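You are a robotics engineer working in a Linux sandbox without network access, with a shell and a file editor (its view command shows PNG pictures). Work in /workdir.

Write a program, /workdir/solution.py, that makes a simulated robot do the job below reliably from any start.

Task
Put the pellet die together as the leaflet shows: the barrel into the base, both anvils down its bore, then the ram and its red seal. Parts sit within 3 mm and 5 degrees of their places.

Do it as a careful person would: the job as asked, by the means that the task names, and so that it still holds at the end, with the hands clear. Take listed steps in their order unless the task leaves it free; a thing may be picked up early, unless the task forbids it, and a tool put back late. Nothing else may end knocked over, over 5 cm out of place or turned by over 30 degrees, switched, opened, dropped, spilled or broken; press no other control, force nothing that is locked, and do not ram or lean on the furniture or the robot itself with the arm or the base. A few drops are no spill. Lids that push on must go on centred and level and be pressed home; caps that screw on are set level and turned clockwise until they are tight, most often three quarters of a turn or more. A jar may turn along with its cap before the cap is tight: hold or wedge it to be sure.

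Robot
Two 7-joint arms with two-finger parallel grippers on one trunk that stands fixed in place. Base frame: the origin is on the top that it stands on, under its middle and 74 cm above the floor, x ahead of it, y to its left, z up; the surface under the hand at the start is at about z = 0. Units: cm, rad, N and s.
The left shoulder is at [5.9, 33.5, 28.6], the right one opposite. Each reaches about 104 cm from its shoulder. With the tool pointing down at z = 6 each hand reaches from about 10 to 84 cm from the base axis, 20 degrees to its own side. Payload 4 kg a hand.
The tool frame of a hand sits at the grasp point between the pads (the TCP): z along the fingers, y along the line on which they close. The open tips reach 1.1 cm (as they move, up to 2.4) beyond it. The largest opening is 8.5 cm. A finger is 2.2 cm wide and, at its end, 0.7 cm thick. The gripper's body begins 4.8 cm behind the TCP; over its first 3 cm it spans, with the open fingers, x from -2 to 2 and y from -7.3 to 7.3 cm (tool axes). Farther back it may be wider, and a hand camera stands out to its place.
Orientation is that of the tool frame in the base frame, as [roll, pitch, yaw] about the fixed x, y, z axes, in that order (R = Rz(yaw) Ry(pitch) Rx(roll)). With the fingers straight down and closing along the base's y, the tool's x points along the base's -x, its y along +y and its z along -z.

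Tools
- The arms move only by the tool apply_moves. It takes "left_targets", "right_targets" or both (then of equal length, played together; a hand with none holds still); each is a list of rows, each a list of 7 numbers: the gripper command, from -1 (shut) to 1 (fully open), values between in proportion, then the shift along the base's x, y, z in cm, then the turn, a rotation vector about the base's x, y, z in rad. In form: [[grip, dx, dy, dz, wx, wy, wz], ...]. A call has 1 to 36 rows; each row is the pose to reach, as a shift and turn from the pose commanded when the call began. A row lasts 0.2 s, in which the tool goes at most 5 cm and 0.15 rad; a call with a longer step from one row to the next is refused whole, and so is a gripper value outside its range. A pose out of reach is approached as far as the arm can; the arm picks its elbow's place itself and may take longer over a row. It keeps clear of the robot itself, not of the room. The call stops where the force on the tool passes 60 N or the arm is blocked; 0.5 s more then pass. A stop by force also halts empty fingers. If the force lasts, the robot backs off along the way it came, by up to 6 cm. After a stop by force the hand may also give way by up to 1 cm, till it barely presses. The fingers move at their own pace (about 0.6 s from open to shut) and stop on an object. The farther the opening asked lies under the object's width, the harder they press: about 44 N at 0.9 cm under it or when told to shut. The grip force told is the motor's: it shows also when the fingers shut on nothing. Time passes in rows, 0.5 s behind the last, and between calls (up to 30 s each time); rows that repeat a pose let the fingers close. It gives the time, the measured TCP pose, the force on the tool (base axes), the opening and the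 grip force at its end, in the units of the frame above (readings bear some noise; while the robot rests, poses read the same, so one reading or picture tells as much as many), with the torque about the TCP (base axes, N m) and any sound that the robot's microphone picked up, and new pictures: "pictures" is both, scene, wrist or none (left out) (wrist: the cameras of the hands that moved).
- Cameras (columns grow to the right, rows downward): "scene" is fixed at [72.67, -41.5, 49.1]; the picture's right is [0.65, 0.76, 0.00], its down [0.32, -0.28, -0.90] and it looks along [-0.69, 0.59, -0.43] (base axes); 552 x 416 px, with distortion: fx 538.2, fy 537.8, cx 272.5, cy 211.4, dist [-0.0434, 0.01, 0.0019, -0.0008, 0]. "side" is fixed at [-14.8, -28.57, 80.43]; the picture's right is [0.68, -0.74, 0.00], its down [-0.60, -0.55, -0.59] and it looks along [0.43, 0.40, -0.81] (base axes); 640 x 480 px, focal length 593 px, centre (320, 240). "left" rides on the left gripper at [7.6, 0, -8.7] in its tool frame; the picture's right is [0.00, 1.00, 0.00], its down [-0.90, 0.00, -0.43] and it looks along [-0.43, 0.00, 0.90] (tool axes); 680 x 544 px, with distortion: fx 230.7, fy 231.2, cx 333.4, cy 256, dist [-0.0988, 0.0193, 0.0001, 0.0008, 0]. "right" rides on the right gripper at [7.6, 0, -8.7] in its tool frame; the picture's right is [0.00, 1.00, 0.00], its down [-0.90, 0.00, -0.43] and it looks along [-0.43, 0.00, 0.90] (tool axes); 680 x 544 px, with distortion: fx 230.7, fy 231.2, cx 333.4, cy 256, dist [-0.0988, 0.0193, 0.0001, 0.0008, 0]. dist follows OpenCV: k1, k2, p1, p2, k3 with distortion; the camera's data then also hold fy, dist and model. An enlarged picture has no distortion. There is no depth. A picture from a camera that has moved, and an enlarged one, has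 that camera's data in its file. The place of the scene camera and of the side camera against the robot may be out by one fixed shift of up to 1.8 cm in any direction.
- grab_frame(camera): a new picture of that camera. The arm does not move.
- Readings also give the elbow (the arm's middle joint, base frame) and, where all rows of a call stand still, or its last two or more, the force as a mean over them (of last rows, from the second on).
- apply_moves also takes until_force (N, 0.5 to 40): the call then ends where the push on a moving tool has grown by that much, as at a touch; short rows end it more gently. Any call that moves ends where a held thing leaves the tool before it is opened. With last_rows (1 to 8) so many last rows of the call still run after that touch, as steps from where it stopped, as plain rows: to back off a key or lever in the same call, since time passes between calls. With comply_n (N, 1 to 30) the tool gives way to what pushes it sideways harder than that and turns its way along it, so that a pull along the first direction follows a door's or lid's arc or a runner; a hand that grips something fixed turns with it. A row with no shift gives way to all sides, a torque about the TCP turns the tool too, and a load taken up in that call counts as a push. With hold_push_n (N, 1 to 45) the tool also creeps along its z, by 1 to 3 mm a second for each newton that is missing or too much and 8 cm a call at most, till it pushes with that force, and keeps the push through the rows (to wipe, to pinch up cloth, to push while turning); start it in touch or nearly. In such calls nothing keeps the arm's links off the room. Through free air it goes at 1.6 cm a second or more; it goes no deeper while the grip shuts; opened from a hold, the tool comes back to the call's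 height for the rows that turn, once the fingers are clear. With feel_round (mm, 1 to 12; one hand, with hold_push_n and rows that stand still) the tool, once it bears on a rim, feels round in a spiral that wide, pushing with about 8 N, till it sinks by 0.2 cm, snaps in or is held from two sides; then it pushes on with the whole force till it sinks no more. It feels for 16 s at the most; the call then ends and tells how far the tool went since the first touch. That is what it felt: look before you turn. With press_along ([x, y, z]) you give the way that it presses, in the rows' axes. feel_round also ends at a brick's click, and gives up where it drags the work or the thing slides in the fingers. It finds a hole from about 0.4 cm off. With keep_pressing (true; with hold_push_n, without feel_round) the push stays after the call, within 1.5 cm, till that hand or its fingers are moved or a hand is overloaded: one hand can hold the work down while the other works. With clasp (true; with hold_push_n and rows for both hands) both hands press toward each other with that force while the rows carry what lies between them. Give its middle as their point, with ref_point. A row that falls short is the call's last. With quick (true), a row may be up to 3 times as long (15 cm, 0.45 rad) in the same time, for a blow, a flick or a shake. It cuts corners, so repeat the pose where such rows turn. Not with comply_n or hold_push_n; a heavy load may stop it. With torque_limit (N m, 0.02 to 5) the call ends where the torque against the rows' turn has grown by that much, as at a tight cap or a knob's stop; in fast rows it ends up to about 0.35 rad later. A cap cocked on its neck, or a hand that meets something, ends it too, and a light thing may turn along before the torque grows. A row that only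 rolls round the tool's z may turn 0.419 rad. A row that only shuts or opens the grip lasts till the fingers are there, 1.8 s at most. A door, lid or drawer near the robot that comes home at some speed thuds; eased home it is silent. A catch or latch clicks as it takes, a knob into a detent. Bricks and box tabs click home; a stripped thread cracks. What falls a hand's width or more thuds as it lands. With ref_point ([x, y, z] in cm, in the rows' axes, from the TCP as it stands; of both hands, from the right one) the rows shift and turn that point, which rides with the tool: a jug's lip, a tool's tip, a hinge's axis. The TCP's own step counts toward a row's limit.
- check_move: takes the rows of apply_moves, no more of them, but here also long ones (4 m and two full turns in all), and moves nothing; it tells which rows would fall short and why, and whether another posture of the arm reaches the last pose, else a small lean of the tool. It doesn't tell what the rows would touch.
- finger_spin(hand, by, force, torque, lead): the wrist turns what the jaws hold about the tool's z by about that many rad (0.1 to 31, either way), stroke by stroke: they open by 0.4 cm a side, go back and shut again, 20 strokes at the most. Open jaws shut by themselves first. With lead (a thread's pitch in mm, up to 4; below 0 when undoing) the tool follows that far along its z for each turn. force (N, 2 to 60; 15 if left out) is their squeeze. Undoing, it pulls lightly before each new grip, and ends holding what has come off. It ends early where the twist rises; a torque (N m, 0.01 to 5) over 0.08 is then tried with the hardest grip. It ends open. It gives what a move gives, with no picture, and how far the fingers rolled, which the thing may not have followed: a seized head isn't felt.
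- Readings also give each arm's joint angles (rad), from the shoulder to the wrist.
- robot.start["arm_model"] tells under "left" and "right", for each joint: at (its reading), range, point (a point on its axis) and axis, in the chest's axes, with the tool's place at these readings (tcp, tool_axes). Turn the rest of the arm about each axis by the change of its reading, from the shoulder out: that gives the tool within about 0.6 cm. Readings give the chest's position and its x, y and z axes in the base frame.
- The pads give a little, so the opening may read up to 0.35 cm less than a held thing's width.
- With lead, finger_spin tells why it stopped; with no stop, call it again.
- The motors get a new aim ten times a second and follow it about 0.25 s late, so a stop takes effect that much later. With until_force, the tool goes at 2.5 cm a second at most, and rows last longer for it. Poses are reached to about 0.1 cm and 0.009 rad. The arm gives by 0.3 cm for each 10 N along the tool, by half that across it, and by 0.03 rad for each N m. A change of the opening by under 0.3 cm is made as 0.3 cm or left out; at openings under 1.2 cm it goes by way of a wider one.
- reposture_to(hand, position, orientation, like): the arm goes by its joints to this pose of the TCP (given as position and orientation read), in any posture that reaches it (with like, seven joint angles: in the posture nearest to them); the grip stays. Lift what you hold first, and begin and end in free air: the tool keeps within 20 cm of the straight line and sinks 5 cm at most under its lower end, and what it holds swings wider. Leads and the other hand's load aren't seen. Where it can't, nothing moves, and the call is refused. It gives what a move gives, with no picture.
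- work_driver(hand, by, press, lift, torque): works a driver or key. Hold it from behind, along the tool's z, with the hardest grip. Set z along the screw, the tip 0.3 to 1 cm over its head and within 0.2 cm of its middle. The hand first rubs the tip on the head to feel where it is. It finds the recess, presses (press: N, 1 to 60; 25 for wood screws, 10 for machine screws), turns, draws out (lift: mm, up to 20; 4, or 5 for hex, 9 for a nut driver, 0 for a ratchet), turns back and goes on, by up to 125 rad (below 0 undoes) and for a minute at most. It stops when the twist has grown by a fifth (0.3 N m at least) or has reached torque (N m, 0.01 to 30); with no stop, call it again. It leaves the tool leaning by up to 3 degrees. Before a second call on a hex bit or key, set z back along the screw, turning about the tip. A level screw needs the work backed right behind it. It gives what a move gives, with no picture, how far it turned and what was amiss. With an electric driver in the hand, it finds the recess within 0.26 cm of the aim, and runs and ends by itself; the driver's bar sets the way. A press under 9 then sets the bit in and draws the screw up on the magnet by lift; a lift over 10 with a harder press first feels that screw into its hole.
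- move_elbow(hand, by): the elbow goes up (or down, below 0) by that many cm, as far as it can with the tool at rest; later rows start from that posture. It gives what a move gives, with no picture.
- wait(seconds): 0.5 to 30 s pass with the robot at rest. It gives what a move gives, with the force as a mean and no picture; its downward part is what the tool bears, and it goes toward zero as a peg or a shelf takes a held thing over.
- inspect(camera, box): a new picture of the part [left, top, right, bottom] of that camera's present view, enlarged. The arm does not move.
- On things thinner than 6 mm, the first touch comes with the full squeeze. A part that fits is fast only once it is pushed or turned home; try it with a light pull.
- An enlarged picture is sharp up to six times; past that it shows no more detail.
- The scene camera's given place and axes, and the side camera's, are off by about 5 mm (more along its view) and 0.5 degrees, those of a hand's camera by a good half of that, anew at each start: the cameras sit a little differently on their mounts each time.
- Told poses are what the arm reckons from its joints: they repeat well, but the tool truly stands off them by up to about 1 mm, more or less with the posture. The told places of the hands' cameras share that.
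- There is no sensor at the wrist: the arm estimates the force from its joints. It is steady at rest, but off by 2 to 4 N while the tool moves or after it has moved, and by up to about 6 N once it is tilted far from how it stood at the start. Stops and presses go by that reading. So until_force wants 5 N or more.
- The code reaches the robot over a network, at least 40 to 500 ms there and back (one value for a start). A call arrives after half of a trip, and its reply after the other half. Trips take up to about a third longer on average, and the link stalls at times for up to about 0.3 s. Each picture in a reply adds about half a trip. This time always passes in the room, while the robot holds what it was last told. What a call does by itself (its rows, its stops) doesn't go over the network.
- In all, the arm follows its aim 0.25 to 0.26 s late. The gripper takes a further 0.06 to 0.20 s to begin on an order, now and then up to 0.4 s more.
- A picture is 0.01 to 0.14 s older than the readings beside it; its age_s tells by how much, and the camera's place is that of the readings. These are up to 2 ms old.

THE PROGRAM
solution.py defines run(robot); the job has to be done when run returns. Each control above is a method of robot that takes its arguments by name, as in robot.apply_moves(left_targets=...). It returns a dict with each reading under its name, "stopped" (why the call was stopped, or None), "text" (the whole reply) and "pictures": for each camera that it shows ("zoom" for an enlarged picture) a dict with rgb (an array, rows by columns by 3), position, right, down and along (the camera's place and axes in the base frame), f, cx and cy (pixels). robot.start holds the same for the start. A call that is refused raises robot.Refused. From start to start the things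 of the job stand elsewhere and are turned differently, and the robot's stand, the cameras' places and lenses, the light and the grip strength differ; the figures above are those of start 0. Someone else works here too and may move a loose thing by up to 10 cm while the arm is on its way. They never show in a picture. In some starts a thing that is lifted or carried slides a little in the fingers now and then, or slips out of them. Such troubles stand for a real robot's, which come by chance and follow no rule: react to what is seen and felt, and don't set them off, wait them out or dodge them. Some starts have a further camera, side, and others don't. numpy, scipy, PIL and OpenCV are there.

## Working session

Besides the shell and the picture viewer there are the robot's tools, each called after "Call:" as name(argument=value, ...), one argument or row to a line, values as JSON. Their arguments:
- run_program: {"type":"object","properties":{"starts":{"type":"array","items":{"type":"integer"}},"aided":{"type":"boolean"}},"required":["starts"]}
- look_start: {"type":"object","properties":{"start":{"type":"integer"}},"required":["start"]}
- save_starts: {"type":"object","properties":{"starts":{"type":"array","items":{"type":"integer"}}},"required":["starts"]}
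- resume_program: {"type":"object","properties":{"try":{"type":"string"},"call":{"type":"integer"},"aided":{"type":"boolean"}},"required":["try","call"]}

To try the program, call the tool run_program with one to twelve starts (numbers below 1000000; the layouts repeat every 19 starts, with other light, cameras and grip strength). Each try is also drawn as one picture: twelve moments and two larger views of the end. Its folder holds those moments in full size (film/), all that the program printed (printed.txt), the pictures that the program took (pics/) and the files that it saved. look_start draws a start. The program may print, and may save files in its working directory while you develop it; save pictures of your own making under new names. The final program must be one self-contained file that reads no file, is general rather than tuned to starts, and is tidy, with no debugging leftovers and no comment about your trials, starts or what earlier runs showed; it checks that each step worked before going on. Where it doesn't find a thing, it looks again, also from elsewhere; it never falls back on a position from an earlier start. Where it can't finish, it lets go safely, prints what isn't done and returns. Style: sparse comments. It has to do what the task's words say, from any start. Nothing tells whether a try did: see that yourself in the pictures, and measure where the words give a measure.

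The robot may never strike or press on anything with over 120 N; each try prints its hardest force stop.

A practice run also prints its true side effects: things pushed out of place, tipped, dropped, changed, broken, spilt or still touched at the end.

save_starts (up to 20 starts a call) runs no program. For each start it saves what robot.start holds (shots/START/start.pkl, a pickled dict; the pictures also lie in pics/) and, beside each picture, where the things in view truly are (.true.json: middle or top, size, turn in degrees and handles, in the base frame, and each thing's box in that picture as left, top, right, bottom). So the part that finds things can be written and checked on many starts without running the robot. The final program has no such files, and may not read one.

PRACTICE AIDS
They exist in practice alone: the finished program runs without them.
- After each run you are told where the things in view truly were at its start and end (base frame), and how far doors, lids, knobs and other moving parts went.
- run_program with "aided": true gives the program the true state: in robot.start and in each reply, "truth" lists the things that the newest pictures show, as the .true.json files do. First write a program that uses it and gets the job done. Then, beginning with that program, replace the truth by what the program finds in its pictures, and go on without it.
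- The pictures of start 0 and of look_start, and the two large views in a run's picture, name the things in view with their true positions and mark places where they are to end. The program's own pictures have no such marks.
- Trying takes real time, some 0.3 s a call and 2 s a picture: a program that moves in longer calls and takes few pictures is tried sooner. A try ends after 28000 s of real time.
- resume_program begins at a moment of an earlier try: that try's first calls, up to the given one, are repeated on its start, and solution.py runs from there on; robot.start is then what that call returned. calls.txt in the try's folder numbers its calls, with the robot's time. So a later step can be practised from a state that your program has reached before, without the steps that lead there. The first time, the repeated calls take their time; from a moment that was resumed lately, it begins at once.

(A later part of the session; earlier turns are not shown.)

Call:
run_program(
  starts=[21,24,30,32,33,34,35,36,37,38,39,40],
  aided=true,
)

```text
start 21: the program ran to its end; ended at 300 s after 203 calls; force stops 0; side effects: none; picture: runs/022_start21/film.png
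truly, at the start (base frame, cm): die base middle [18.5, 20.0, 1.2], turned 66.0 degrees; die barrel middle [26.1, -2.9, 2.8], turned 180.0 degrees; die anvil middle [22.0, -14.8, 0.5], turned -9.0 degrees; die anvil middle [6.4, -12.6, 0.5], turned -84.0 degrees; die ram middle [23.5, -6.8, 3.7], turned -90.0 degrees; ram seal middle [13.2, -5.1, 0.5], turned -99.0 degrees; pellet die leaflet middle [47.5, 20.1, 13.3], turned -93.0 degrees; die parts holder middle [21.0, -0.7, 1.2], turned -90.0 degrees; lens wipe box middle [64.0, -31.0, 3.5], turned -97.0 degrees
truly, at the end (base frame, cm): die base middle [18.5, 20.0, 1.2], turned 66.0 degrees; die barrel middle [19.4, 19.6, 3.6], turned -166.0 degrees; die anvil middle [19.5, 19.5, 2.1], turned 36.0 degrees; die anvil middle [19.5, 19.6, 3.1], turned -72.0 degrees; die ram middle [19.5, 19.5, 6.5], turned -76.0 degrees; ram seal middle [19.5, 19.6, 6.2], turned -99.0 degrees
 83  135s Trying the anvil again: it isn't where it was.
203  300s real 613 s, cpu 84 s

start 24: the program ran to its end; ended at 272 s after 185 calls; force stops 0; side effects: none; picture: runs/022_start24/film.png
truly, at the start (base frame, cm): die base middle [17.7, 22.4, 1.2], turned -133.0 degrees; die barrel middle [26.7, -8.2, 2.8], turned 133.0 degrees; die anvil middle [18.9, -11.0, 1.3], turned 38.0 degrees; die anvil middle [8.1, -17.1, 0.5], turned -170.0 degrees; die ram middle [22.1, -15.0, 3.7], turned -100.0 degrees; ram seal middle [23.5, 4.9, 0.5], turned 63.0 degrees; pellet die leaflet middle [43.8, 25.7, 13.3], turned -83.0 degrees; die parts holder middle [20.7, -8.7, 1.2], turned -100.0 degrees; lens wipe box middle [64.0, -31.0, 3.5], turned -97.0 degrees
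truly, at the end (base frame, cm): die base middle [17.7, 22.4, 1.2], turned -132.0 degrees; die barrel middle [17.0, 23.1, 3.6], turned 89.0 degrees; die anvil middle [17.0, 23.1, 2.1], turned -50.0 degrees; die anvil middle [17.0, 23.1, 3.1], turned 122.0 degrees; die ram middle [17.0, 23.1, 6.5], turned -86.0 degrees; ram seal middle [17.0, 23.2, 6.1], turned 77.0 degrees; pellet die leaflet middle [43.8, 25.7, 13.3], turned -83.0 degrees
185  272s real 568 s, cpu 54 s

start 30: the program ran to its end; ended at 301 s after 174 calls; force stops 0; side effects: none; picture: runs/022_start30/film.png
truly, at the start (base frame, cm): die base middle [10.4, 10.4, 1.2], turned 135.0 degrees; die barrel middle [15.5, -9.3, 2.8], turned -88.0 degrees; die anvil middle [21.9, -15.1, 0.5], turned 131.0 degrees; die anvil middle [4.8, -22.0, 0.5], turned -34.0 degrees; die ram middle [16.6, -20.7, 3.7], turned -88.0 degrees; ram seal middle [13.4, -24.5, 1.0], turned 11.0 degrees; pellet die leaflet middle [36.8, 7.6, 13.3], turned -89.0 degrees; lens wipe box middle [59.0, -41.0, 3.5], turned -97.0 degrees; die parts holder middle [13.9, -14.8, 1.2], turned -88.0 degrees
truly, at the end (base frame, cm): die base middle [10.4, 10.4, 1.2], turned 135.0 degrees; die barrel middle [11.0, 11.1, 3.6], turned -72.0 degrees; die anvil middle [11.0, 11.1, 2.1], turned -146.0 degrees; die anvil middle [11.0, 11.1, 3.1], turned -95.0 degrees; die ram middle [11.0, 11.1, 6.5], turned -87.0 degrees; ram seal middle [11.0, 11.1, 6.1], turned -32.0 degrees; lens wipe box middle [59.0, -41.0, 3.5], turned -97.0 degrees
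174  301s real 535 s, cpu 40 s

start 32: the program ran to its end; ended at 248 s after 164 calls; force stops 0; side effects: none; picture: runs/022_start32/film.png
truly, at the start (base frame, cm): die base middle [47.7, -3.1, 1.2], turned 34.0 degrees; die barrel middle [51.4, 5.3, 2.4], turned -85.0 degrees; die anvil middle [53.4, 11.0, 1.3], turned -132.0 degrees; die anvil middle [64.1, 11.9, 1.3], turned -77.0 degrees; die ram middle [60.8, 20.0, 3.7], turned 40.0 degrees; ram seal middle [60.1, 13.7, 1.3], turned 104.0 degrees; die parts holder middle [57.8, 14.3, 1.2], turned 40.0 degrees; pellet die leaflet middle [22.8, 19.0, 13.3], turned 37.0 degrees
truly, at the end (base frame, cm): die base middle [47.7, -3.1, 1.2], turned 34.0 degrees; die barrel middle [48.3, -4.0, 3.6], turned -86.0 degrees; die anvil middle [48.3, -4.0, 2.1], turned -147.0 degrees; die anvil middle [48.3, -4.0, 3.1], turned -97.0 degrees; die ram middle [48.3, -4.0, 6.5], turned 9.0 degrees; ram seal middle [48.3, -4.0, 6.1], turned 89.0 degrees; lens wipe box middle [43.9, 63.6, 3.5], turned 38.0 degrees
164  248s real 483 s, cpu 46 s

start 33: the program ran to its end; ended at 256 s after 177 calls; force stops 0; side effects: none; picture: runs/022_start33/film.png
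truly, at the start (base frame, cm): die base middle [22.8, 16.0, 1.2], turned 69.0 degrees; die barrel middle [19.3, -10.2, 2.8], turned 84.0 degrees; die anvil middle [15.9, -2.4, 1.3], turned 99.0 degrees; die anvil middle [8.8, -17.8, 0.5], turned -107.0 degrees; die ram middle [22.5, -14.7, 3.7], turned -87.0 degrees; ram seal middle [24.8, -18.2, 1.1], turned -174.0 degrees; pellet die leaflet middle [44.9, 22.3, 13.3], turned -106.0 degrees; die parts holder middle [19.7, -8.9, 1.2], turned -87.0 degrees
truly, at the end (base frame, cm): die base middle [22.8, 16.0, 1.2], turned 69.0 degrees; die barrel middle [23.7, 15.6, 3.6], turned 99.0 degrees; die anvil middle [23.7, 15.6, 2.1], turned 98.0 degrees; die anvil middle [23.7, 15.6, 3.1], turned -58.0 degrees; die ram middle [23.7, 15.6, 6.5], turned -58.0 degrees; ram seal middle [23.7, 15.6, 6.1], turned -76.0 degrees; pellet die leaflet middle [44.9, 22.3, 13.3], turned -106.0 degrees
132  189s Trying the seal again: it isn't where it was.
177  256s real 501 s, cpu 48 s

start 34: the program ran to its end; ended at 318 s after 228 calls; force stops 0; side effects: none; picture: runs/022_start34/film.png
truly, at the start (base frame, cm): die base middle [22.5, 24.2, 1.2], turned -59.0 degrees; die barrel middle [20.0, 1.6, 2.8], turned -95.0 degrees; die anvil middle [23.9, -7.0, 1.3], turned 69.0 degrees; die anvil middle [9.8, -14.5, 0.5], turned 29.0 degrees; die ram middle [22.5, -11.5, 3.7], turned -90.0 degrees; ram seal middle [26.0, -16.3, 0.5], turned 167.0 degrees; pellet die leaflet middle [49.5, 13.3, 13.3], turned -75.0 degrees; die parts holder middle [20.0, -5.5, 1.2], turned -90.0 degrees; label tape roll middle [64.0, 69.0, 1.0], turned -90.0 degrees
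truly, at the end (base frame, cm): die base middle [22.5, 24.2, 1.2], turned -59.0 degrees; die barrel middle [21.6, 23.6, 3.6], turned -95.0 degrees; die anvil middle [21.7, 23.6, 3.1], turned -16.0 degrees; die anvil middle [21.6, 23.6, 2.1], turned 74.0 degrees; die ram middle [21.6, 23.6, 6.5], turned -61.0 degrees; ram seal middle [21.6, 23.7, 6.1], turned 153.0 degrees
 39   62s Trying the barrel again: the right arm stopped short: stopped in row 7 (right hand): the h
 40   64s Trying the barrel again: it slipped from the fingers.
 85  126s Trying the anvil again: the right arm stopped short: stopped in row 18 (right hand): the h
 86  127s Trying the anvil again: it slipped from the fingers.
130  182s Trying the anvil again: the right arm stopped short: stopped in row 5 (right hand): the he
131  184s Trying the anvil again: it slipped from the fingers.
228  318s real 623 s, cpu 67 s

start 35: the program ran to its end; ended at 230 s after 170 calls; force stops 0; side effects: none; picture: runs/022_start35/film.png
truly, at the start (base frame, cm): die base middle [51.3, 1.7, 1.2], turned -74.0 degrees; die barrel middle [35.5, 17.6, 2.4], turned -18.0 degrees; die anvil middle [25.3, 9.9, 1.3], turned -142.0 degrees; die anvil middle [24.9, 26.1, 0.5], turned -94.0 degrees; die ram middle [21.9, 17.0, 3.7], turned 135.0 degrees; ram seal middle [20.8, 11.8, 1.0], turned -82.0 degrees; pellet die leaflet middle [31.0, -21.2, 13.3], turned 120.0 degrees; die parts holder middle [27.9, 14.5, 1.2], turned 135.0 degrees
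truly, at the end (base frame, cm): die base middle [51.4, 1.7, 1.2], turned -74.0 degrees; die barrel middle [50.4, 1.4, 3.6], turned -32.0 degrees; die anvil middle [50.4, 1.4, 3.1], turned -168.0 degrees; die anvil middle [50.5, 1.4, 2.1], turned -116.0 degrees; die ram middle [50.4, 1.4, 6.5], turned 104.0 degrees; ram seal middle [50.5, 1.4, 6.1], turned -131.0 degrees; pellet die leaflet middle [31.0, -21.2, 13.3], turned 120.0 degrees; label tape roll middle [49.5, -69.3, 1.0], turned 135.0 degrees
170  230s real 487 s, cpu 46 s

start 36: the program ran to its end; ended at 326 s after 198 calls; force stops 0; side effects: none; picture: runs/022_start36/film.png
truly, at the start (base frame, cm): die base middle [17.0, 24.4, 1.2], turned 67.0 degrees; die barrel middle [12.4, 5.3, 2.4], turned 84.0 degrees; die anvil middle [20.5, -13.4, 1.3], turned 92.0 degrees; die anvil middle [4.2, -10.1, 0.5], turned 147.0 degrees; die ram middle [17.5, -11.6, 3.7], turned -90.0 degrees; ram seal middle [18.2, 1.3, 1.3], turned 89.0 degrees; pellet die leaflet middle [38.7, 7.4, 13.3], turned -85.0 degrees; die parts holder middle [15.0, -5.6, 1.2], turned -90.0 degrees; lens wipe box middle [59.0, -31.0, 3.5], turned -97.0 degrees
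truly, at the end (base frame, cm): die base middle [17.0, 24.5, 1.2], turned 67.0 degrees; die barrel middle [17.9, 24.1, 3.6], turned 99.0 degrees; die anvil middle [17.9, 24.0, 3.1], turned 117.0 degrees; die anvil middle [17.9, 24.1, 2.1], turned -100.0 degrees; die ram middle [17.9, 24.1, 6.5], turned -89.0 degrees; ram seal middle [17.9, 24.1, 6.1], turned 89.0 degrees
 65  118s Trying the anvil again: it isn't where it was.
198  326s real 579 s, cpu 49 s

start 37: the program ran to its end; ended at 308 s after 171 calls; force stops 0; side effects: none; picture: runs/022_start37/film.png
truly, at the start (base frame, cm): die base middle [21.9, 10.9, 1.2], turned -143.0 degrees; die barrel middle [13.5, -15.4, 2.8], turned 35.0 degrees; die anvil middle [18.6, -20.7, 1.3], turned -40.0 degrees; die anvil middle [9.3, -24.8, 0.5], turned -31.0 degrees; die ram middle [22.0, -22.5, 3.7], turned -84.0 degrees; ram seal middle [26.1, -21.4, 1.0], turned 18.0 degrees; pellet die leaflet middle [45.2, 0.9, 13.3], turned -90.0 degrees; die parts holder middle [18.9, -16.8, 1.2], turned -84.0 degrees; lens wipe box middle [64.0, -41.0, 3.5], turned -97.0 degrees
truly, at the end (base frame, cm): die base middle [21.9, 10.9, 1.2], turned -143.0 degrees; die barrel middle [21.3, 11.7, 3.6], turned 64.0 degrees; die anvil middle [21.3, 11.7, 3.1], turned 2.0 degrees; die anvil middle [21.3, 11.7, 2.1], turned -35.0 degrees; die ram middle [21.3, 11.7, 6.5], turned -69.0 degrees; ram seal middle [21.3, 11.7, 6.1], turned 62.0 degrees
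171  308s real 543 s, cpu 40 s

start 38: the program ran to its end; ended at 285 s after 178 calls; force stops 0; side effects: none; picture: runs/022_start38/film.png
truly, at the start (base frame, cm): die base middle [15.8, 12.7, 1.2], turned 96.0 degrees; die barrel middle [22.7, 0.6, 2.4], turned -104.0 degrees; die anvil middle [22.4, -7.3, 1.3], turned -128.0 degrees; die anvil middle [13.2, -20.5, 0.5], turned 96.0 degrees; die ram middle [22.5, -16.6, 3.7], turned -90.0 degrees; ram seal middle [16.5, -1.2, 1.2], turned -69.0 degrees; pellet die leaflet middle [45.7, 10.4, 13.3], turned -92.0 degrees; lens wipe box middle [64.0, -36.0, 3.5], turned -97.0 degrees; die parts holder middle [20.0, -10.6, 1.2], turned -90.0 degrees
truly, at the end (base frame, cm): die base middle [15.8, 12.7, 1.2], turned 96.0 degrees; die barrel middle [16.8, 12.8, 3.6], turned -90.0 degrees; die anvil middle [16.8, 12.8, 2.1], turned 32.0 degrees; die ram middle [16.8, 12.8, 6.5], turned -61.0 degrees; ram seal middle [16.8, 12.9, 6.2], turned -59.0 degrees
178  285s real 509 s, cpu 44 s

start 39: the program ran to its end; ended at 330 s after 174 calls; force stops 0; side effects: none; picture: runs/022_start39/film.png
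truly, at the start (base frame, cm): die base middle [15.8, 13.9, 1.2], turned -26.0 degrees; die barrel middle [12.8, -6.6, 2.8], turned 93.0 degrees; die anvil middle [21.3, -10.1, 1.3], turned -32.0 degrees; die anvil middle [9.6, -24.2, 0.5], turned -73.0 degrees; die ram middle [18.9, -17.7, 3.7], turned -89.0 degrees; ram seal middle [21.4, -4.9, 1.3], turned 57.0 degrees; pellet die leaflet middle [40.1, 11.8, 13.3], turned -91.0 degrees; lens wipe box middle [59.0, -36.0, 3.5], turned -97.0 degrees; die parts holder middle [16.3, -11.8, 1.2], turned -89.0 degrees
truly, at the end (base frame, cm): die base middle [15.8, 13.9, 1.2], turned -26.0 degrees; die barrel middle [15.4, 13.1, 3.6], turned 93.0 degrees; die anvil middle [15.4, 13.1, 2.1], turned -19.0 degrees; die anvil middle [15.4, 13.0, 3.1], turned -109.0 degrees; die ram middle [15.4, 13.1, 6.5], turned -87.0 degrees; ram seal middle [15.4, 13.1, 6.1], turned 72.0 degrees
174  330s real 580 s, cpu 42 s

start 40: the program ran to its end; ended at 311 s after 204 calls; force stops 0; side effects: none; picture: runs/022_start40/film.png
truly, at the start (base frame, cm): die base middle [18.5, 20.0, 1.2], turned 66.0 degrees; die barrel middle [26.1, -2.9, 2.8], turned 180.0 degrees; die anvil middle [22.0, -14.8, 0.5], turned -9.0 degrees; die anvil middle [6.4, -12.6, 0.5], turned -84.0 degrees; die ram middle [23.5, -6.7, 3.7], turned -90.0 degrees; ram seal middle [13.2, -5.1, 0.5], turned -99.0 degrees; pellet die leaflet middle [47.5, 20.1, 13.3], turned -93.0 degrees; die parts holder middle [21.0, -0.7, 1.2], turned -90.0 degrees; lens wipe box middle [64.0, -31.0, 3.5], turned -97.0 degrees
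truly, at the end (base frame, cm): die base middle [18.5, 20.0, 1.2], turned 66.0 degrees; die barrel middle [19.4, 19.6, 3.6], turned -165.0 degrees; die anvil middle [19.4, 19.6, 3.1], turned -72.0 degrees; die ram middle [19.4, 19.6, 6.5], turned -75.0 degrees; ram seal middle [19.4, 19.6, 6.1], turned -93.0 degrees
156  238s Trying the seal again: it isn't where it was.
204  311s real 627 s, cpu 82 s
```

```bash
cd /workdir && cat build.sh && wc -l p*.py tail_dev.py && cat p5_work.py
```

```text
#!/bin/bash
# build.sh dev [drops e.g. 0,1,3,4] | final
cd /workdir
if [ "$1" = final ]; then cat p[1-9]_*.py | grep -v '#DBG' > solution.py
else cat p[1-9]_*.py tail_dev.py | sed "s/^DROPS = .*/DROPS = [$2]/" > solution.py; fi
cat p[1-9]_*.py tail_dev.py > sol.py
python3 -c "import ast;ast.parse(open('solution.py').read())" && wc -l solution.py
  541 p1_vision.py
   67 p2_scene.py
  326 p3_arms.py
  338 p4_job.py
  585 p5_work.py
  106 tail_dev.py
 1963 total


# ---------------------------------------------------------------- the job

@dataclass
class Hold:
    """How deep the finger tips go below a part's top, and the openings before and in the grip."""
    depth: float
    open: float
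    shut: float


# For each part a hold with room to spare and one for cramped places.
# The seal is only just pinched: squeezed oval, it would cock on the ram.
HOLDS = {BARREL: (Hold(2.0, 5.6, 0), Hold(1.4, 4.7, 0)), ANVIL: (Hold(0.5, 3.0, 0), Hold(0.42, 2.0, 0)),
         RAM: (Hold(1.6, 3.0, 0), Hold(1.3, 2.0, 0)), SEAL: (Hold(0.7, 4.2, 2.44), Hold(0.55, 3.2, 2.44))}
MOUTHS = {BARREL: BASE.height, ANVIL: BARREL_TOP, RAM: BARREL_TOP, SEAL: 9.4}
ROLLS = np.arange(24) * np.pi / 12
SQUASHES = (0, 0.016, 0.032, 0.05, 0.075)
GRIP_LEANS = (0, 0.15, -0.15, 0.3, -0.3, 0.45, -0.45, 0.6)
PRESS_LEANS = (0, 0.06, -0.06, 0.12, -0.12, 0.2, -0.2)
SAFE_HEIGHT = 37.0
ATTEMPTS = 12


class Unfinished(Exception):
    """The job can't be taken further."""


@dataclass
class Site:
    """Where a part is set: the place of its middle, and the height of the face that it enters."""
    middle: np.ndarray
    mouth: float
    entry: float

    def release(self, part, held):
        """Where the part's middle is when it is home or the finger tips meet the face; None if too high."""
        tips = apply(np.linalg.inv(held), finger_solids(2 * part.radius)[0].corners)[:, 2].min()
        height = max(self.middle[2], self.mouth - tips + 0.04)
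        return None if self.mouth - (height - part.height / 2) < self.entry else np.array([*self.middle[:2], height])


def held_pose(part, lean, depth, width, offset):
    """The part's pose in a tool that leans about its closing line.

    The part's axis crosses the pads' ends `depth` below its top, and `offset` from their middle
    toward the corner that leads.
    """
    turn = DOWN @ pose(turn=lean * Y)
    crossing = apply(turn, (offset if lean < 0 else -offset, 0, tip_reach(width)))
    return np.linalg.inv(shifted(turn, (part.height / 2 - depth) * UP - crossing))


def righted(tool, held, middle):
    """The tool pose nearest to `tool` that holds the part upright at `middle`."""
    now = tool @ held
    return pose(middle) @ np.linalg.inv(along(now[:3, 3], now[:3, 2])) @ tool


class Job(Bench):
    """The moves: looking, picking, seating and pressing."""

    def __init__(self, robot):
        super().__init__(robot)
        self.bore_probed = False

    # ---- getting about

    def effort(self, hand, tools, width, solids):
        """The cost of working in these poses; infinite if out of reach or too tight."""
        cost = max(hand.strain(tool) for tool in tools) + 1.5 * tilt(tools[0]) ** 2
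        if cost == np.inf:
            return cost
        room = np.min([clearances(apply(tool, hand_cloud(width)), solids, 1.6) for tool in tools], 0)
        return cost + 0.5 * np.sum(1.6 / room - 1) if room.min() > 0.08 else np.inf

    def way(self, hand, goal, onward=()):
        """Legs to the goal that are clear of the room and that the arm can go through, or None."""
        lowest = 12.0 if flat_gap(hand.aim, goal) > 8 else 0.0
        legs = hand.route(goal, self.obstacles(hand), lowest)
        if not legs: print("  no route")  #DBG
        return legs if legs and hand.reaches(*legs, onward or [goal]) else None

    def park(self, hand):
        while gap(hand.aim, hand.rest) > 3:
            if legs := self.way(hand, hand.rest):
                return hand.follow(legs)
            if not hand.retrace(self.obstacles(hand)):
                return hand.reposture(self.obstacles(hand))

    def first_open(self, options):
        """The cheapest (cost, hand, poses, ...) option whose poses the arm can go through, and the way there."""
        options = sorted((o for o in options if o[0] < np.inf), key=lambda o: o[0])
        for _ in range(2):
            refused = {option[1]: [] for option in options}
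            for option in options:
                _, hand, poses, *_ = option
                alike = (swing_between(p, poses[0]) < 0.3 and abs(tilt(p) - tilt(poses[0])) < 0.1
                         for p in refused[hand])
                if len(refused[hand]) >= 14 or any(alike):
                    continue
                self.park(self.other(hand))
                onward = [m for a, b in zip(poses, poses[1:]) for m in hand.crossing(a, b, gap(a, b) > 10)[::-2][::-1]]
                if legs := self.way(hand, poses[0], onward):
                    return option, legs
                refused[hand].append(poses[0])
            astray = [hand for hand in refused if gap(hand.aim, hand.rest) > 3]
            if not astray:
                break
            for hand in astray:
                if hand.load:
                    hand.retrace(self.obstacles(hand))
                else:
                    self.park(hand)
        return None, None

    def visit(self, spot, distance, across=(0, 0, 0), odds=None):
        """Bring a hand's camera over the spot, its picture's width along `across` if given."""
        near = np.linalg.norm(SPOTS - spot, axis=1) < 11
        weights = np.ones(near.sum()) if odds is None else odds[near]
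        weights = weights / (weights.sum() + 1e-12)
        screens, options = self.standing(), []
        for hand in [h for h in self.hands if h.load] or self.hands:
            solids = self.obstacles(hand)
            for yaw, lean in grid(ROLLS[::2], (0, 0.25, -0.25, 0.5, -0.5)):
                tool = tool_pose((0, 0, 0), yaw, lean * Y)
                tool[:3, 3] = spot - distance * tool[:3, 2] - apply(tool, hand.mount[:3, 3])
                if self.leaflet is None:
                    tool = backed(tool, max(0, SAFE_HEIGHT - 3 - tool[2, 3]) / -tool[2, 2])
                hidden = hidden_by(screens, apply(tool, hand.mount[:3, 3]), SPOTS[near]) @ weights
                cost = self.effort(hand, [tool], FULL_WIDTH, solids) + 3 * lean ** 2 + 8 * hidden
                cost += gap(hand.aim, tool) / 40 + 0.1 * swing_between(hand.aim, tool)
                cost += max(0, 8 - wrist_of(tool)[0]) / 6 + 2 * (tool[:3, 0] @ across) ** 2
                options.append((cost, hand, [tool]))
        option, legs = self.first_open(options)
        if option is None:
            return None
        option[1].follow(legs)
        return option[1]

    # ---- finding

    def survey(self):
        for name, picture in self.robot.start["pictures"].items():
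            self.read_furniture(View(picture), (), 2 * (name in ("left", "right")))
        for hand in self.hands:
            hand.move(shifted(hand.aim, max(0, SAFE_HEIGHT - hand.aim[2, 3]) * UP))
            hand.calibrate()
            hand.unwind()
            self.glance(hand)
        for spot in grid((22, 50), (0, 30, -30), (0,)):
            if self.holder is None and (hand := self.visit(np.array(spot, float), 45)):
                self.glance(hand)
        if self.holder is None:
            raise Unfinished("the parts holder wasn't found")
        if hand := self.visit(self.holder[:3, 3], 38, self.holder[:3, 0]):
            self.scan(hand, [self.base, *self.pieces], self.odds(self.pieces))
        for side in (1, -1):
            spot = apply(self.holder, (-10, 10 * side, 0))
            if self.leaflet_rank < 4.6 and (hand := self.visit(spot, 42, self.holder[:3, 1])):
                self.glance(hand)
        self.find([self.base])
        self.find(self.pieces, looks=3, needed=False)

    def find(self, things, looks=16, needed=True):
        """Look at one place after another, the likeliest first, for those that aren't known."""
        missing = [t for t in things if t.at is None]
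        odds = self.odds(missing) if missing else None
        for i in range(looks):
            if all(t.at is not None for t in missing):
                break
            if i == 3 and missing[0] is not self.base:
                missing[0].fell = True
            if i == looks // 2 and needed:
                missing[0].decoys.clear()
                odds = np.sqrt(odds * self.odds(missing))
            best = np.argsort(-odds)[:300]
            discs = np.linalg.norm(SPOTS[best, None] - SPOTS, axis=2) < 11
            disc = discs[np.argmax(discs @ odds)]
            spot = odds[disc] @ SPOTS[disc] / odds[disc].sum()
            print(f"  look {i} at {spot.round(0)} for {[t.part.name for t in missing if t.at is None]}")  #DBG
            if hand := self.visit(spot, 32, odds=odds):
                self.scan(hand, missing, odds)
            odds[disc] *= 0.6
        lacking = [t.part.name for t in missing if t.at is None]
        if lacking and needed:
            raise Unfinished(f"the {lacking[0]} wasn't found")
        return not lacking

    def track_die(self, hand):
        if not self.examine(hand, self.base):
            self.base.lose()
            self.scan(hand, [self.base], self.odds([self.base]))
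            raise Setback("the die isn't where it was")

    # ---- picking

    def die_site(self, thing):
        mouth = MOUTHS[thing.part]
        if thing.part is SEAL:
            return Site(self.die_pose(mouth + 0.3)[:3, 3], mouth, 0.1)
        floor = mouth - 0.2 if thing.part is ANVIL else thing.seat
        return Site(self.die_pose(floor)[:3, 3], self.die_pose(mouth)[2, 3], 0.28)

    def spare_site(self, thing):
        """A free place to set a part down: the socket for the ram, else the table between the arms."""
        if thing.part is RAM:
            return Site(apply(self.holder, HOLDER.socket + (HOLDER.top + RAM.height / 2) * UP), HOLDER.socket_top, 0.5)
        solids = self.standing([thing]) + list(HOLDER.solids(self.holder))
        ends = self.base.at[:3, 3], self.holder[:3, 3]
        offsets = [0 * X, *4 * circle(6), *8 * circle(8)]
        spots = [t * ends[0] + (1 - t) * ends[1] + offset for t, offset in grid((0.35, 0.5, 0.65), offsets)]

        def cost(spot):
            room = clearances(spot * [1, 1, 0] + np.outer((0.5, 10), UP), solids, 7).min()
            return sum(min(h.strain(tool_pose(spot, bearing(spot - h.shoulder))), 2) for h in self.hands) - room

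        return Site(min(spots, key=cost) * [1, 1, 0] + thing.part.height / 2 * UP, 0.0, -0.7)

    def placings(self, hand, part, held, width, site, solids):
        """(cost, tool pose) for each way of bringing the held part to the site."""
        middle = site.release(part, held)
        if middle is None:
            return []
        hover = self.hover(part, site, middle) * UP
        tools = [pose(middle, roll * UP) @ np.linalg.inv(held) for roll in ROLLS]
        costs = [self.effort(hand, [shifted(t, 0.6 * UP), shifted(t, hover), backed(t, 6)], width, solids)
                 for t in tools]
        return [(cost, tool) for cost, tool in zip(costs, tools) if cost < np.inf]

    @staticmethod
    def hover(part, site, middle):
        return site.mouth + part.height / 2 + 1.6 - middle[2]

    @staticmethod
    def grips(thing, hold, cramped):
        """(the part's pose, lean, the part's pose in the tool) for each grip that is worth trying."""
        part, width = thing.part, 2 * thing.part.radius
        if tilt(thing.at) < 0.8:
            kinds = [(lean, 0.8 * bool(lean)) for lean in GRIP_LEANS]
            kinds = grid(GRIP_LEANS + (-0.6, 0.75), (0.8, -0.6)) if cramped else kinds
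            return [(thing.at, lean, held_pose(part, lean, hold.depth, width, offset)) for lean, offset in kinds]
        leans = (0.55, 0.7, 0.85, 1.0, 1.15, -0.55, -0.7, -0.85, -1.0) if cramped else (0.7, 0.85, -0.7)
        kinds = [(lean, min(0.8, (part.radius - 0.17) / np.cos(lean) - PAD_HALF)) for lean in leans]
        return [(thing.at @ end, lean, held_pose(part, lean, hold.depth - 0.15, width, offset))
                for end, (lean, offset) in grid((np.eye(4), DOWN), kinds)]

    @staticmethod
    def lifted(thing, tool):
        return shifted(tool, (4.0 if thing.part is RAM else 2.0) * UP)

    def pick_options(self, thing, site, cramped):
        part, hold, solids, options = thing.part, HOLDS[thing.part][cramped], self.fixtures(thing), []
        for hand in self.hands:
            for at, lean, held in self.grips(thing, hold, cramped):
                picks, top = [], apply(at, part.radius * circle(8) + part.height / 2 * UP)
                for roll in ROLLS if tilt(at) < 0.8 else bearing(at[2, :2]) + np.array([0, np.pi]):
                    tool = at @ pose(turn=roll * UP) @ np.linalg.inv(held)
                    poses = [backed(tool, 5), tool, self.lifted(thing, tool)]
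                    if (cost := self.effort(hand, poses, hold.open, solids)) < np.inf:
                        picks.append((cost + 4 * hidden_by(solids, apply(tool, hand.mount[:3, 3]), top).mean(), poses))
                places = self.placings(hand, part, held, hold.open, site, solids) if picks else []
                extra = 5 * lean ** 2 + 0.3 * (lean != 0) + 0.5 * (gap(hand.aim, hand.rest) < 3) + 3 * cramped
                for cost, poses in picks if places else []:
                    total, place = min(((c + 0.1 * abs(hand.twist(p) - hand.twist(poses[1])), p) for c, p in places),
                                       key=lambda p: p[0])
                    total += cost + extra + 0.1 * abs(hand.twist(poses[0]) - hand.twist(hand.aim))
                    options.append((total, hand, poses + [shifted(place, 3 * UP), place], held, hold))
        return options

    def plan_pick(self, thing):
        """A grip that suits the die, or else one that lets the part be set down in a better place."""
        for site in (self.die_site(thing), self.spare_site(thing)):
            options = self.pick_options(thing, site, False)
            option, legs = self.first_open([o for o in options if o[0] < 6])
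            if option is None:
                option, legs = self.first_open([o for o in options if o[0] >= 6] + self.pick_options(thing, site, True))
            if option:
                return option, legs
        thing.reject()
        raise Setback("no grip reaches it")

    def pick(self, thing):
        (cost, hand, (_, grasp, *_), held, hold), legs = self.plan_pick(thing)
        print(f"  pick {thing.part.name} with {hand.side} cost {cost:.1f} tilt {tilt(grasp):.2f} lean {tilt(held):.2f} open {hold.open} twist {hand.twist(grasp):.1f} at {thing.at[:3, 3].round(1)} t{np.degrees(tilt(thing.at)):.0f}")  #DBG
        hand.grip(hold.open)
        hand.follow(legs)
        if hand.mount_score < 0.7:
            hand.calibrate()
            hand.grip(hold.open)
        self.review(hand, thing)
        for short in (1.0, 0.0):
            before = thing.at
            if not self.examine(hand, thing):
                thing.reject()
                raise Setback("it isn't where it was")
            axis = thing.at[:3, 2] * np.sign(thing.at[:3, 2] @ before[:3, 2])
            grasp = pose(thing.at[:3, 3], np.cross(before[:3, 2], axis)) @ pose(-before[:3, 3]) @ grasp
            tight = self.effort(hand, [grasp], hold.open, self.obstacles(hand, thing)) == np.inf
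            if tight or gap(before, thing.at) > 1.5 or axis @ before[:3, 2] < np.cos(0.25):
                raise Setback("it lies otherwise than was thought")
            if short:
                hand.move(backed(grasp, 4), backed(grasp, short), step=1.0, until_force=12)
        hand.move(grasp, step=0.3, until_force=12)
        hand.grip(hold.shut)
        if abs(hand["opening"] - 2 * thing.part.radius) > 0.4:
            hand.grip(hold.open)
            hand.move(backed(hand.aim, 5))
            thing.fell = True
            thing.reject()
            raise Setback("the fingers missed it")
        hand.load, hand.held, hand.hold = thing, held, hold
        hand.move(self.lifted(thing, hand.aim), step=0.8)
        self.check_load(hand)
        return hand

    def sight_load(self, hand):
        """Measure how the part sits in the fingers; tells whether it was seen.

        One picture tells little about distance, so a slide is sought along the plumb line first.
        """
        part = hand.load.part
        view = hand.zoom((hand.aim @ hand.held)[:3, 3], part.extent + 0.5)
        pinch = pose((part.height - hand.hold.depth) / 2 * UP)
        forms = [Squeezed(part, hand.held[1, :3], loss) for loss in SQUASHES] if part is SEAL else [part]
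        shapes = [Stack([(form, -pinch[2, 3])]) for form in forms]
        expected, closing = hand.aim @ hand.held @ pinch, hand.aim[:3, 1]
        centre, level = expected[:3, 3], unit(np.cross(closing, UP))
        plumb, fingers = np.cross(level, closing), hand.fingers()
        options = dict(screens=fingers + self.standing(), prior=expected, window=0.12 * view.scale(centre),
                       axes=np.column_stack([level, closing, plumb]))
        guesses = nudged(expected, 0.08, [level, plumb])
        sigma = [0.03 if part is SEAL else 0.08, 0.03, 0.1, 0.004, 0.03, 0.004]
        at, score, shape = max(((*best_fit(view, s, guesses, sigma, **options), s) for s in shapes), key=lambda r: r[1])
        small = view.shrunk(14 / view.scale(centre))
        for enough, aside, play in ((0.45, [0], 0.04), (0.36, np.arange(-0.6, 0.7, 0.15), 1)):
            if score < enough or (gap(at, expected) > 0.15 and play < 1):
                guesses = [pose(centre + x * level + z * plumb, turn * closing) @ pose(-centre) @ expected
                           for x, z, turn in grid(aside, np.arange(-2.4, 0.8, 0.15), np.arange(-0.6, 0.7, 0.15))]
                guesses = sorted(guesses, key=lambda g: -agreement(small, shape, g, fingers))[:10]
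                slid, slid_score = best_fit(view, shape, [at] + guesses, [play, 0.03, 1, 0.004, 0.5, 0.004], **options)
                if slid_score > score + 0.08:
                    at, score = slid, slid_score
        at = at @ np.linalg.inv(pinch)
        DEV.note(hand, view, hand.load, at, score, "held", shape.layers[0][0], options["screens"], np.linalg.inv(hand.held) @ np.linalg.inv(hand.aim) @ at)  #DBG
        if score > 0.28:
            hand.held = np.linalg.inv(hand.aim) @ at
        return score > 0.28

    def check_load(self, hand):
        thing = hand.load
        pinched = hand["opening"] > 2 * thing.part.radius - 0.5
        if not (pinched and (self.sight_load(hand) or thing.part is not SEAL)):
            thing.lose((hand.aim @ hand.held)[:3, 3])
            hand.load, thing.fell = None, True
            hand.grip(hand.hold.open)
            raise Setback("it slipped from the fingers")

    # ---- seating

    def carry(self, hand, site):
        """Bring the held part over the site; tells whether this grip allows that."""
        part, options = hand.load.part, []
        for cost, tool in self.placings(hand, part, hand.held, hand.hold.open, site, self.obstacles(hand)):
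            above = shifted(tool, self.hover(part, site, (tool @ hand.held)[:3, 3]) * UP)
            options.append((cost + 0.15 * abs(hand.twist(tool) - hand.twist(hand.aim)), hand, [above, tool]))
        option, legs = self.first_open(options)
        if option:
            hand.follow(legs)
        return option is not None

    def lower(self, hand, site, feel):
        """Lower the held part into the site; returns how far it stays above its place."""
        part = hand.load.part
        middle = site.release(part, hand.held)
        if middle is None:
            raise Setback("it has shifted in the fingers")
        goal = righted(hand.aim, hand.held, middle)
        entry = site.mouth + part.height / 2 - middle[2]
        hand.move(shifted(goal, (max(entry, 0) + 0.45) * UP), step=0.5, until_force=12)
        press = 0.4 if part in (BARREL, RAM) and site.mouth else 0.0

        def shortfall():
            self.check_load(hand)
            return (hand.aim @ hand.held)[2, 3] - middle[2]

        hand.play([shifted(goal, -press * UP)], 0.12, until_force=8)
        print("  lower:", hand.reading["stopped"], hand["contact_force"])  #DBG
        short = shortfall()
        if feel and short > max(0.2, entry - 0.25):
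            hand.play([hand.aim] * 2, 1, hold_push_n=8, feel_round=4, press_along=[0, 0, -1])
            print("  feel:", hand.reading["text"][:400])  #DBG
            short = shortfall()
        if press and 0.2 < short < entry - 0.25:
            hand.play([shifted(hand.aim, -(short + 1.0) * UP)], 0.12, until_force=30)
            short = shortfall()
        print(f"  short {short:.2f} of entry {entry:.2f}")  #DBG
        return short

    def release(self, hand):
        thing = hand.load
        thing.at, hand.load = hand.aim @ hand.held, None
        hand.grip(hand.hold.open)
        hand.move(backed(hand.aim, 6), step=1.0)

    def set_aside(self, hand):
        thing = hand.load
        site = self.spare_site(thing)
        if not self.carry(hand, site):
            raise Unfinished(f"the {thing.part.name} can't be set down")
        self.review(hand, None)
        self.check_load(hand)
        site = self.spare_site(thing) if thing.part is RAM else site
        if self.lower(hand, site, True) > 0.5:
            hand.move(shifted(hand.aim, 2 * UP), step=0.5)
            raise Setback("it can't be set down there")
        self.release(hand)

    def insert(self, hand):
        thing = hand.load
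        if not self.carry(hand, self.die_site(thing)):
            self.set_aside(hand)
            raise Setback("it needs another grip")
        for attempt in range(4):
            self.track_die(hand)
            self.check_load(hand)
            site = self.die_site(thing)
            above = righted(hand.aim, hand.held, np.array([*site.middle[:2], site.mouth + thing.part.height / 2 + 1.2]))
            if flat_gap(above, hand.aim) < 0.6 and swing_between(above, hand.aim) < 0.08:
                short = self.lower(hand, site, attempt > 0 and thing.part is not SEAL)
                if thing.part is RAM and short < -0.25 and self.bore_is_deeper(hand):
                    hand.move(shifted(hand.aim, 5 * UP), step=0.5)
                    self.pieces[2].seated, self.pieces[2].fell = False, True
                    self.pieces[2].lose(self.base.at[:3, 3])
                    raise Setback("an anvil is missing from the bore")
                if short < (0.3 if thing.part is SEAL else 0.2):
                    thing.entered = True
                    return self.release(hand)
            hand.move(above, step=0.5)
        self.set_aside(hand)
        raise Setback("it doesn't go in")

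    def bore_is_deeper(self, hand):
        hand.play([shifted(hand.aim, -0.8 * UP)], 0.12, until_force=8)
        self.check_load(hand)
        return (hand.aim @ hand.held)[2, 3] < self.die_pose(hand.load.seat - 0.6)[2, 3]

    def on_axis(self, hand, thing, heights):
        """The part's pose on the die's axis near one of the heights, or None."""
        part = thing.part
        view = hand.zoom(self.die_pose(np.mean(heights))[:3, 3], part.extent + 0.5 + np.ptp(heights) / 3)
        screens, window = self.screens(hand, thing), 0.12 * view.scale(self.die_pose(heights[0])[:3, 3])
        guesses = [self.die_pose(z) for z in heights]
        at, score = best_fit(view, part, guesses, [0.06, 0.06, 0.3, 0.03, 0.03, 0.03], window, screens=screens)
        if score < 0.6 and part is not ANVIL:
            cocked = [shifted(guess, 0.1 * way) @ pose(turn=0.15 * np.cross(UP, way))
                      for guess, way in grid((at, guesses[-1]), circle(8))]
            at, score = best_fit(view, part, [at] + cocked, [0.15, 0.15, 0.3, 0.1, 0.1, 0.1], window, screens=screens)
        DEV.note(hand, view, thing, at, score, "on_axis", part, screens)  #DBG
        return at if score > (0.5 if part is ANVIL else SEEN) and flat_gap(at, self.base.at) < 0.45 else None

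    def press(self, thing):
        """Push a part that stands proud home with the finger tips; if these lean, they cock it."""
        part, width = thing.part, 1.7 if thing.part.bore else 0.0
        floor = MOUTHS[ANVIL] - 0.45 if part is ANVIL else thing.seat
        travel = thing.at[2, 3] - self.die_pose(floor)[2, 3]
        solids, options = self.fixtures(thing, self.base), []
        for hand, lean, roll in grid(self.hands, PRESS_LEANS, ROLLS):
            held = held_pose(part, lean, 0, width, min(8 * abs(lean), PAD_HALF + 0.15))
            tool = self.die_pose(floor) @ pose(turn=roll * UP) @ np.linalg.inv(held)
            poses = [shifted(tool, (travel + 1.8) * UP), tool]
            cost = self.effort(hand, poses, width, solids) + 100 * abs(lean)
            cost += gap(hand.aim, tool) / 30 + 0.2 * swing_between(hand.aim, tool)
            options.append((cost, hand, poses, held))
        option, legs = self.first_open(options)
        if option is None:
            raise Setback("no hand reaches to press it")
        _, hand, _, held = option
        hand.grip(width)
        hand.follow(legs)
        self.track_die(hand)
        goal = righted(hand.aim, held, self.die_pose(floor)[:3, 3])
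        hand.move(shifted(goal, (travel + 0.7) * UP), step=0.4, until_force=12)
        hand.play([shifted(goal, -0.3 * UP)], 0.12, until_force=35)
        for _ in range(16):
            home = hand.measured()[2, 3] - goal[2, 3] < 0.15
            print(f"  press short {hand.measured()[2, 3] - goal[2, 3]:.2f} lean {tilt(goal):.2f}", hand["contact_force"], hand.opening, hand.reading["stopped"])  #DBG
            if hand["contact_force"][2] > (25 if home else 44) or hand.play([shifted(hand.aim, -0.3 * UP)], 0.12):
                break
        thing.at = self.die_pose(floor)
        hand.move(shifted(hand.aim, (travel + 4.5) * UP), step=0.8)
        return hand

    def confirm(self, hand, thing):
        """See that the part is home, pressing it there if it stands proud."""
        part = thing.part
        proud = MOUTHS[part] + part.height / 2
        heights = np.arange(BARREL_TOP - 0.25 if part is ANVIL else thing.seat, proud + 0.1, 0.25)
        for presses in range(3):
            if presses:
                hand = self.press(thing)
            self.track_die(hand)
            at = self.on_axis(hand, thing, heights)
            if part is ANVIL:
                home = at is None or at[2, 3] < MOUTHS[ANVIL] - 0.3
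            else:
                limit = 0.3 if presses else 0.2
                home = at is not None and gap(at, self.die_pose(thing.seat)) < limit and tilt(at) < 0.08
            if home:
                thing.seated = True
                return
            if at is None:
                break
            thing.at = at
        if at is None or part is not SEAL:
            thing.lose(self.base.at[:3, 3])
            thing.fell = True
        raise Setback("it isn't home")

    # ---- the whole job

    def step(self, thing):
        hand = next((h for h in self.hands if h.load), None)
        if hand:
            self.check_load(hand)
        self.find([self.base])
        if hand and hand.load is not thing:
            return self.set_aside(hand)
        if thing.entered:
            hand = self.visit(self.base.at[:3, 3], 28)
            if hand is None:
                raise Setback("no camera gets near the die")
        else:
            if hand is None and self.fell_in(thing):
                thing.seated = True
                return
            if hand is None:
                self.find([thing])
                hand = self.pick(thing)
            self.bore_probed |= thing.part is RAM
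            self.insert(hand)
        self.confirm(hand, thing)
        print(f"The {thing.part.name} is in place.")

    def fell_in(self, thing):
        """Whether an anvil that was lost over the bore lies nowhere near; the ram's depth then tells for sure."""
        if thing.part is not ANVIL or self.bore_probed or thing.at is not None or thing.last is None:
            return False
        return flat_gap(pose(thing.last), self.base.at) < 1 and not self.find([thing], looks=2, needed=False)

    def assemble(self):
        self.survey()
        while thing := next((t for t in self.pieces if not t.seated), None):
            thing.attempts += 1
            if thing.attempts > ATTEMPTS:
                raise Unfinished(f"the {thing.part.name} failed too often")
            try:
                self.step(thing)
            except (Setback, self.robot.Refused) as trouble:
                print(f"Trying the {thing.part.name} again: {trouble}.")

    def stand_clear(self):
        for hand in self.hands:
            try:
                if hand.load:
                    self.set_aside(hand)
            except (Setback, Unfinished, self.robot.Refused):
                if hand.load:
                    hand.play([shifted(hand.aim, -hand.aim[2, 3] * UP)], 0.5, until_force=8)
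                    self.release(hand)
            self.park(hand)


def run(robot):
    job = Job(robot)
    try:
        job.assemble()
    except (Setback, Unfinished, robot.Refused) as trouble:
        left = ", ".join(t.part.name for t in job.pieces if not t.seated)
        print(f"Stopped, as {trouble}. Not in place: {left}.")
    try:
        job.stand_clear()
    except (Setback, robot.Refused) as trouble:
        print(f"The hands aren't parked: {trouble}.")
```

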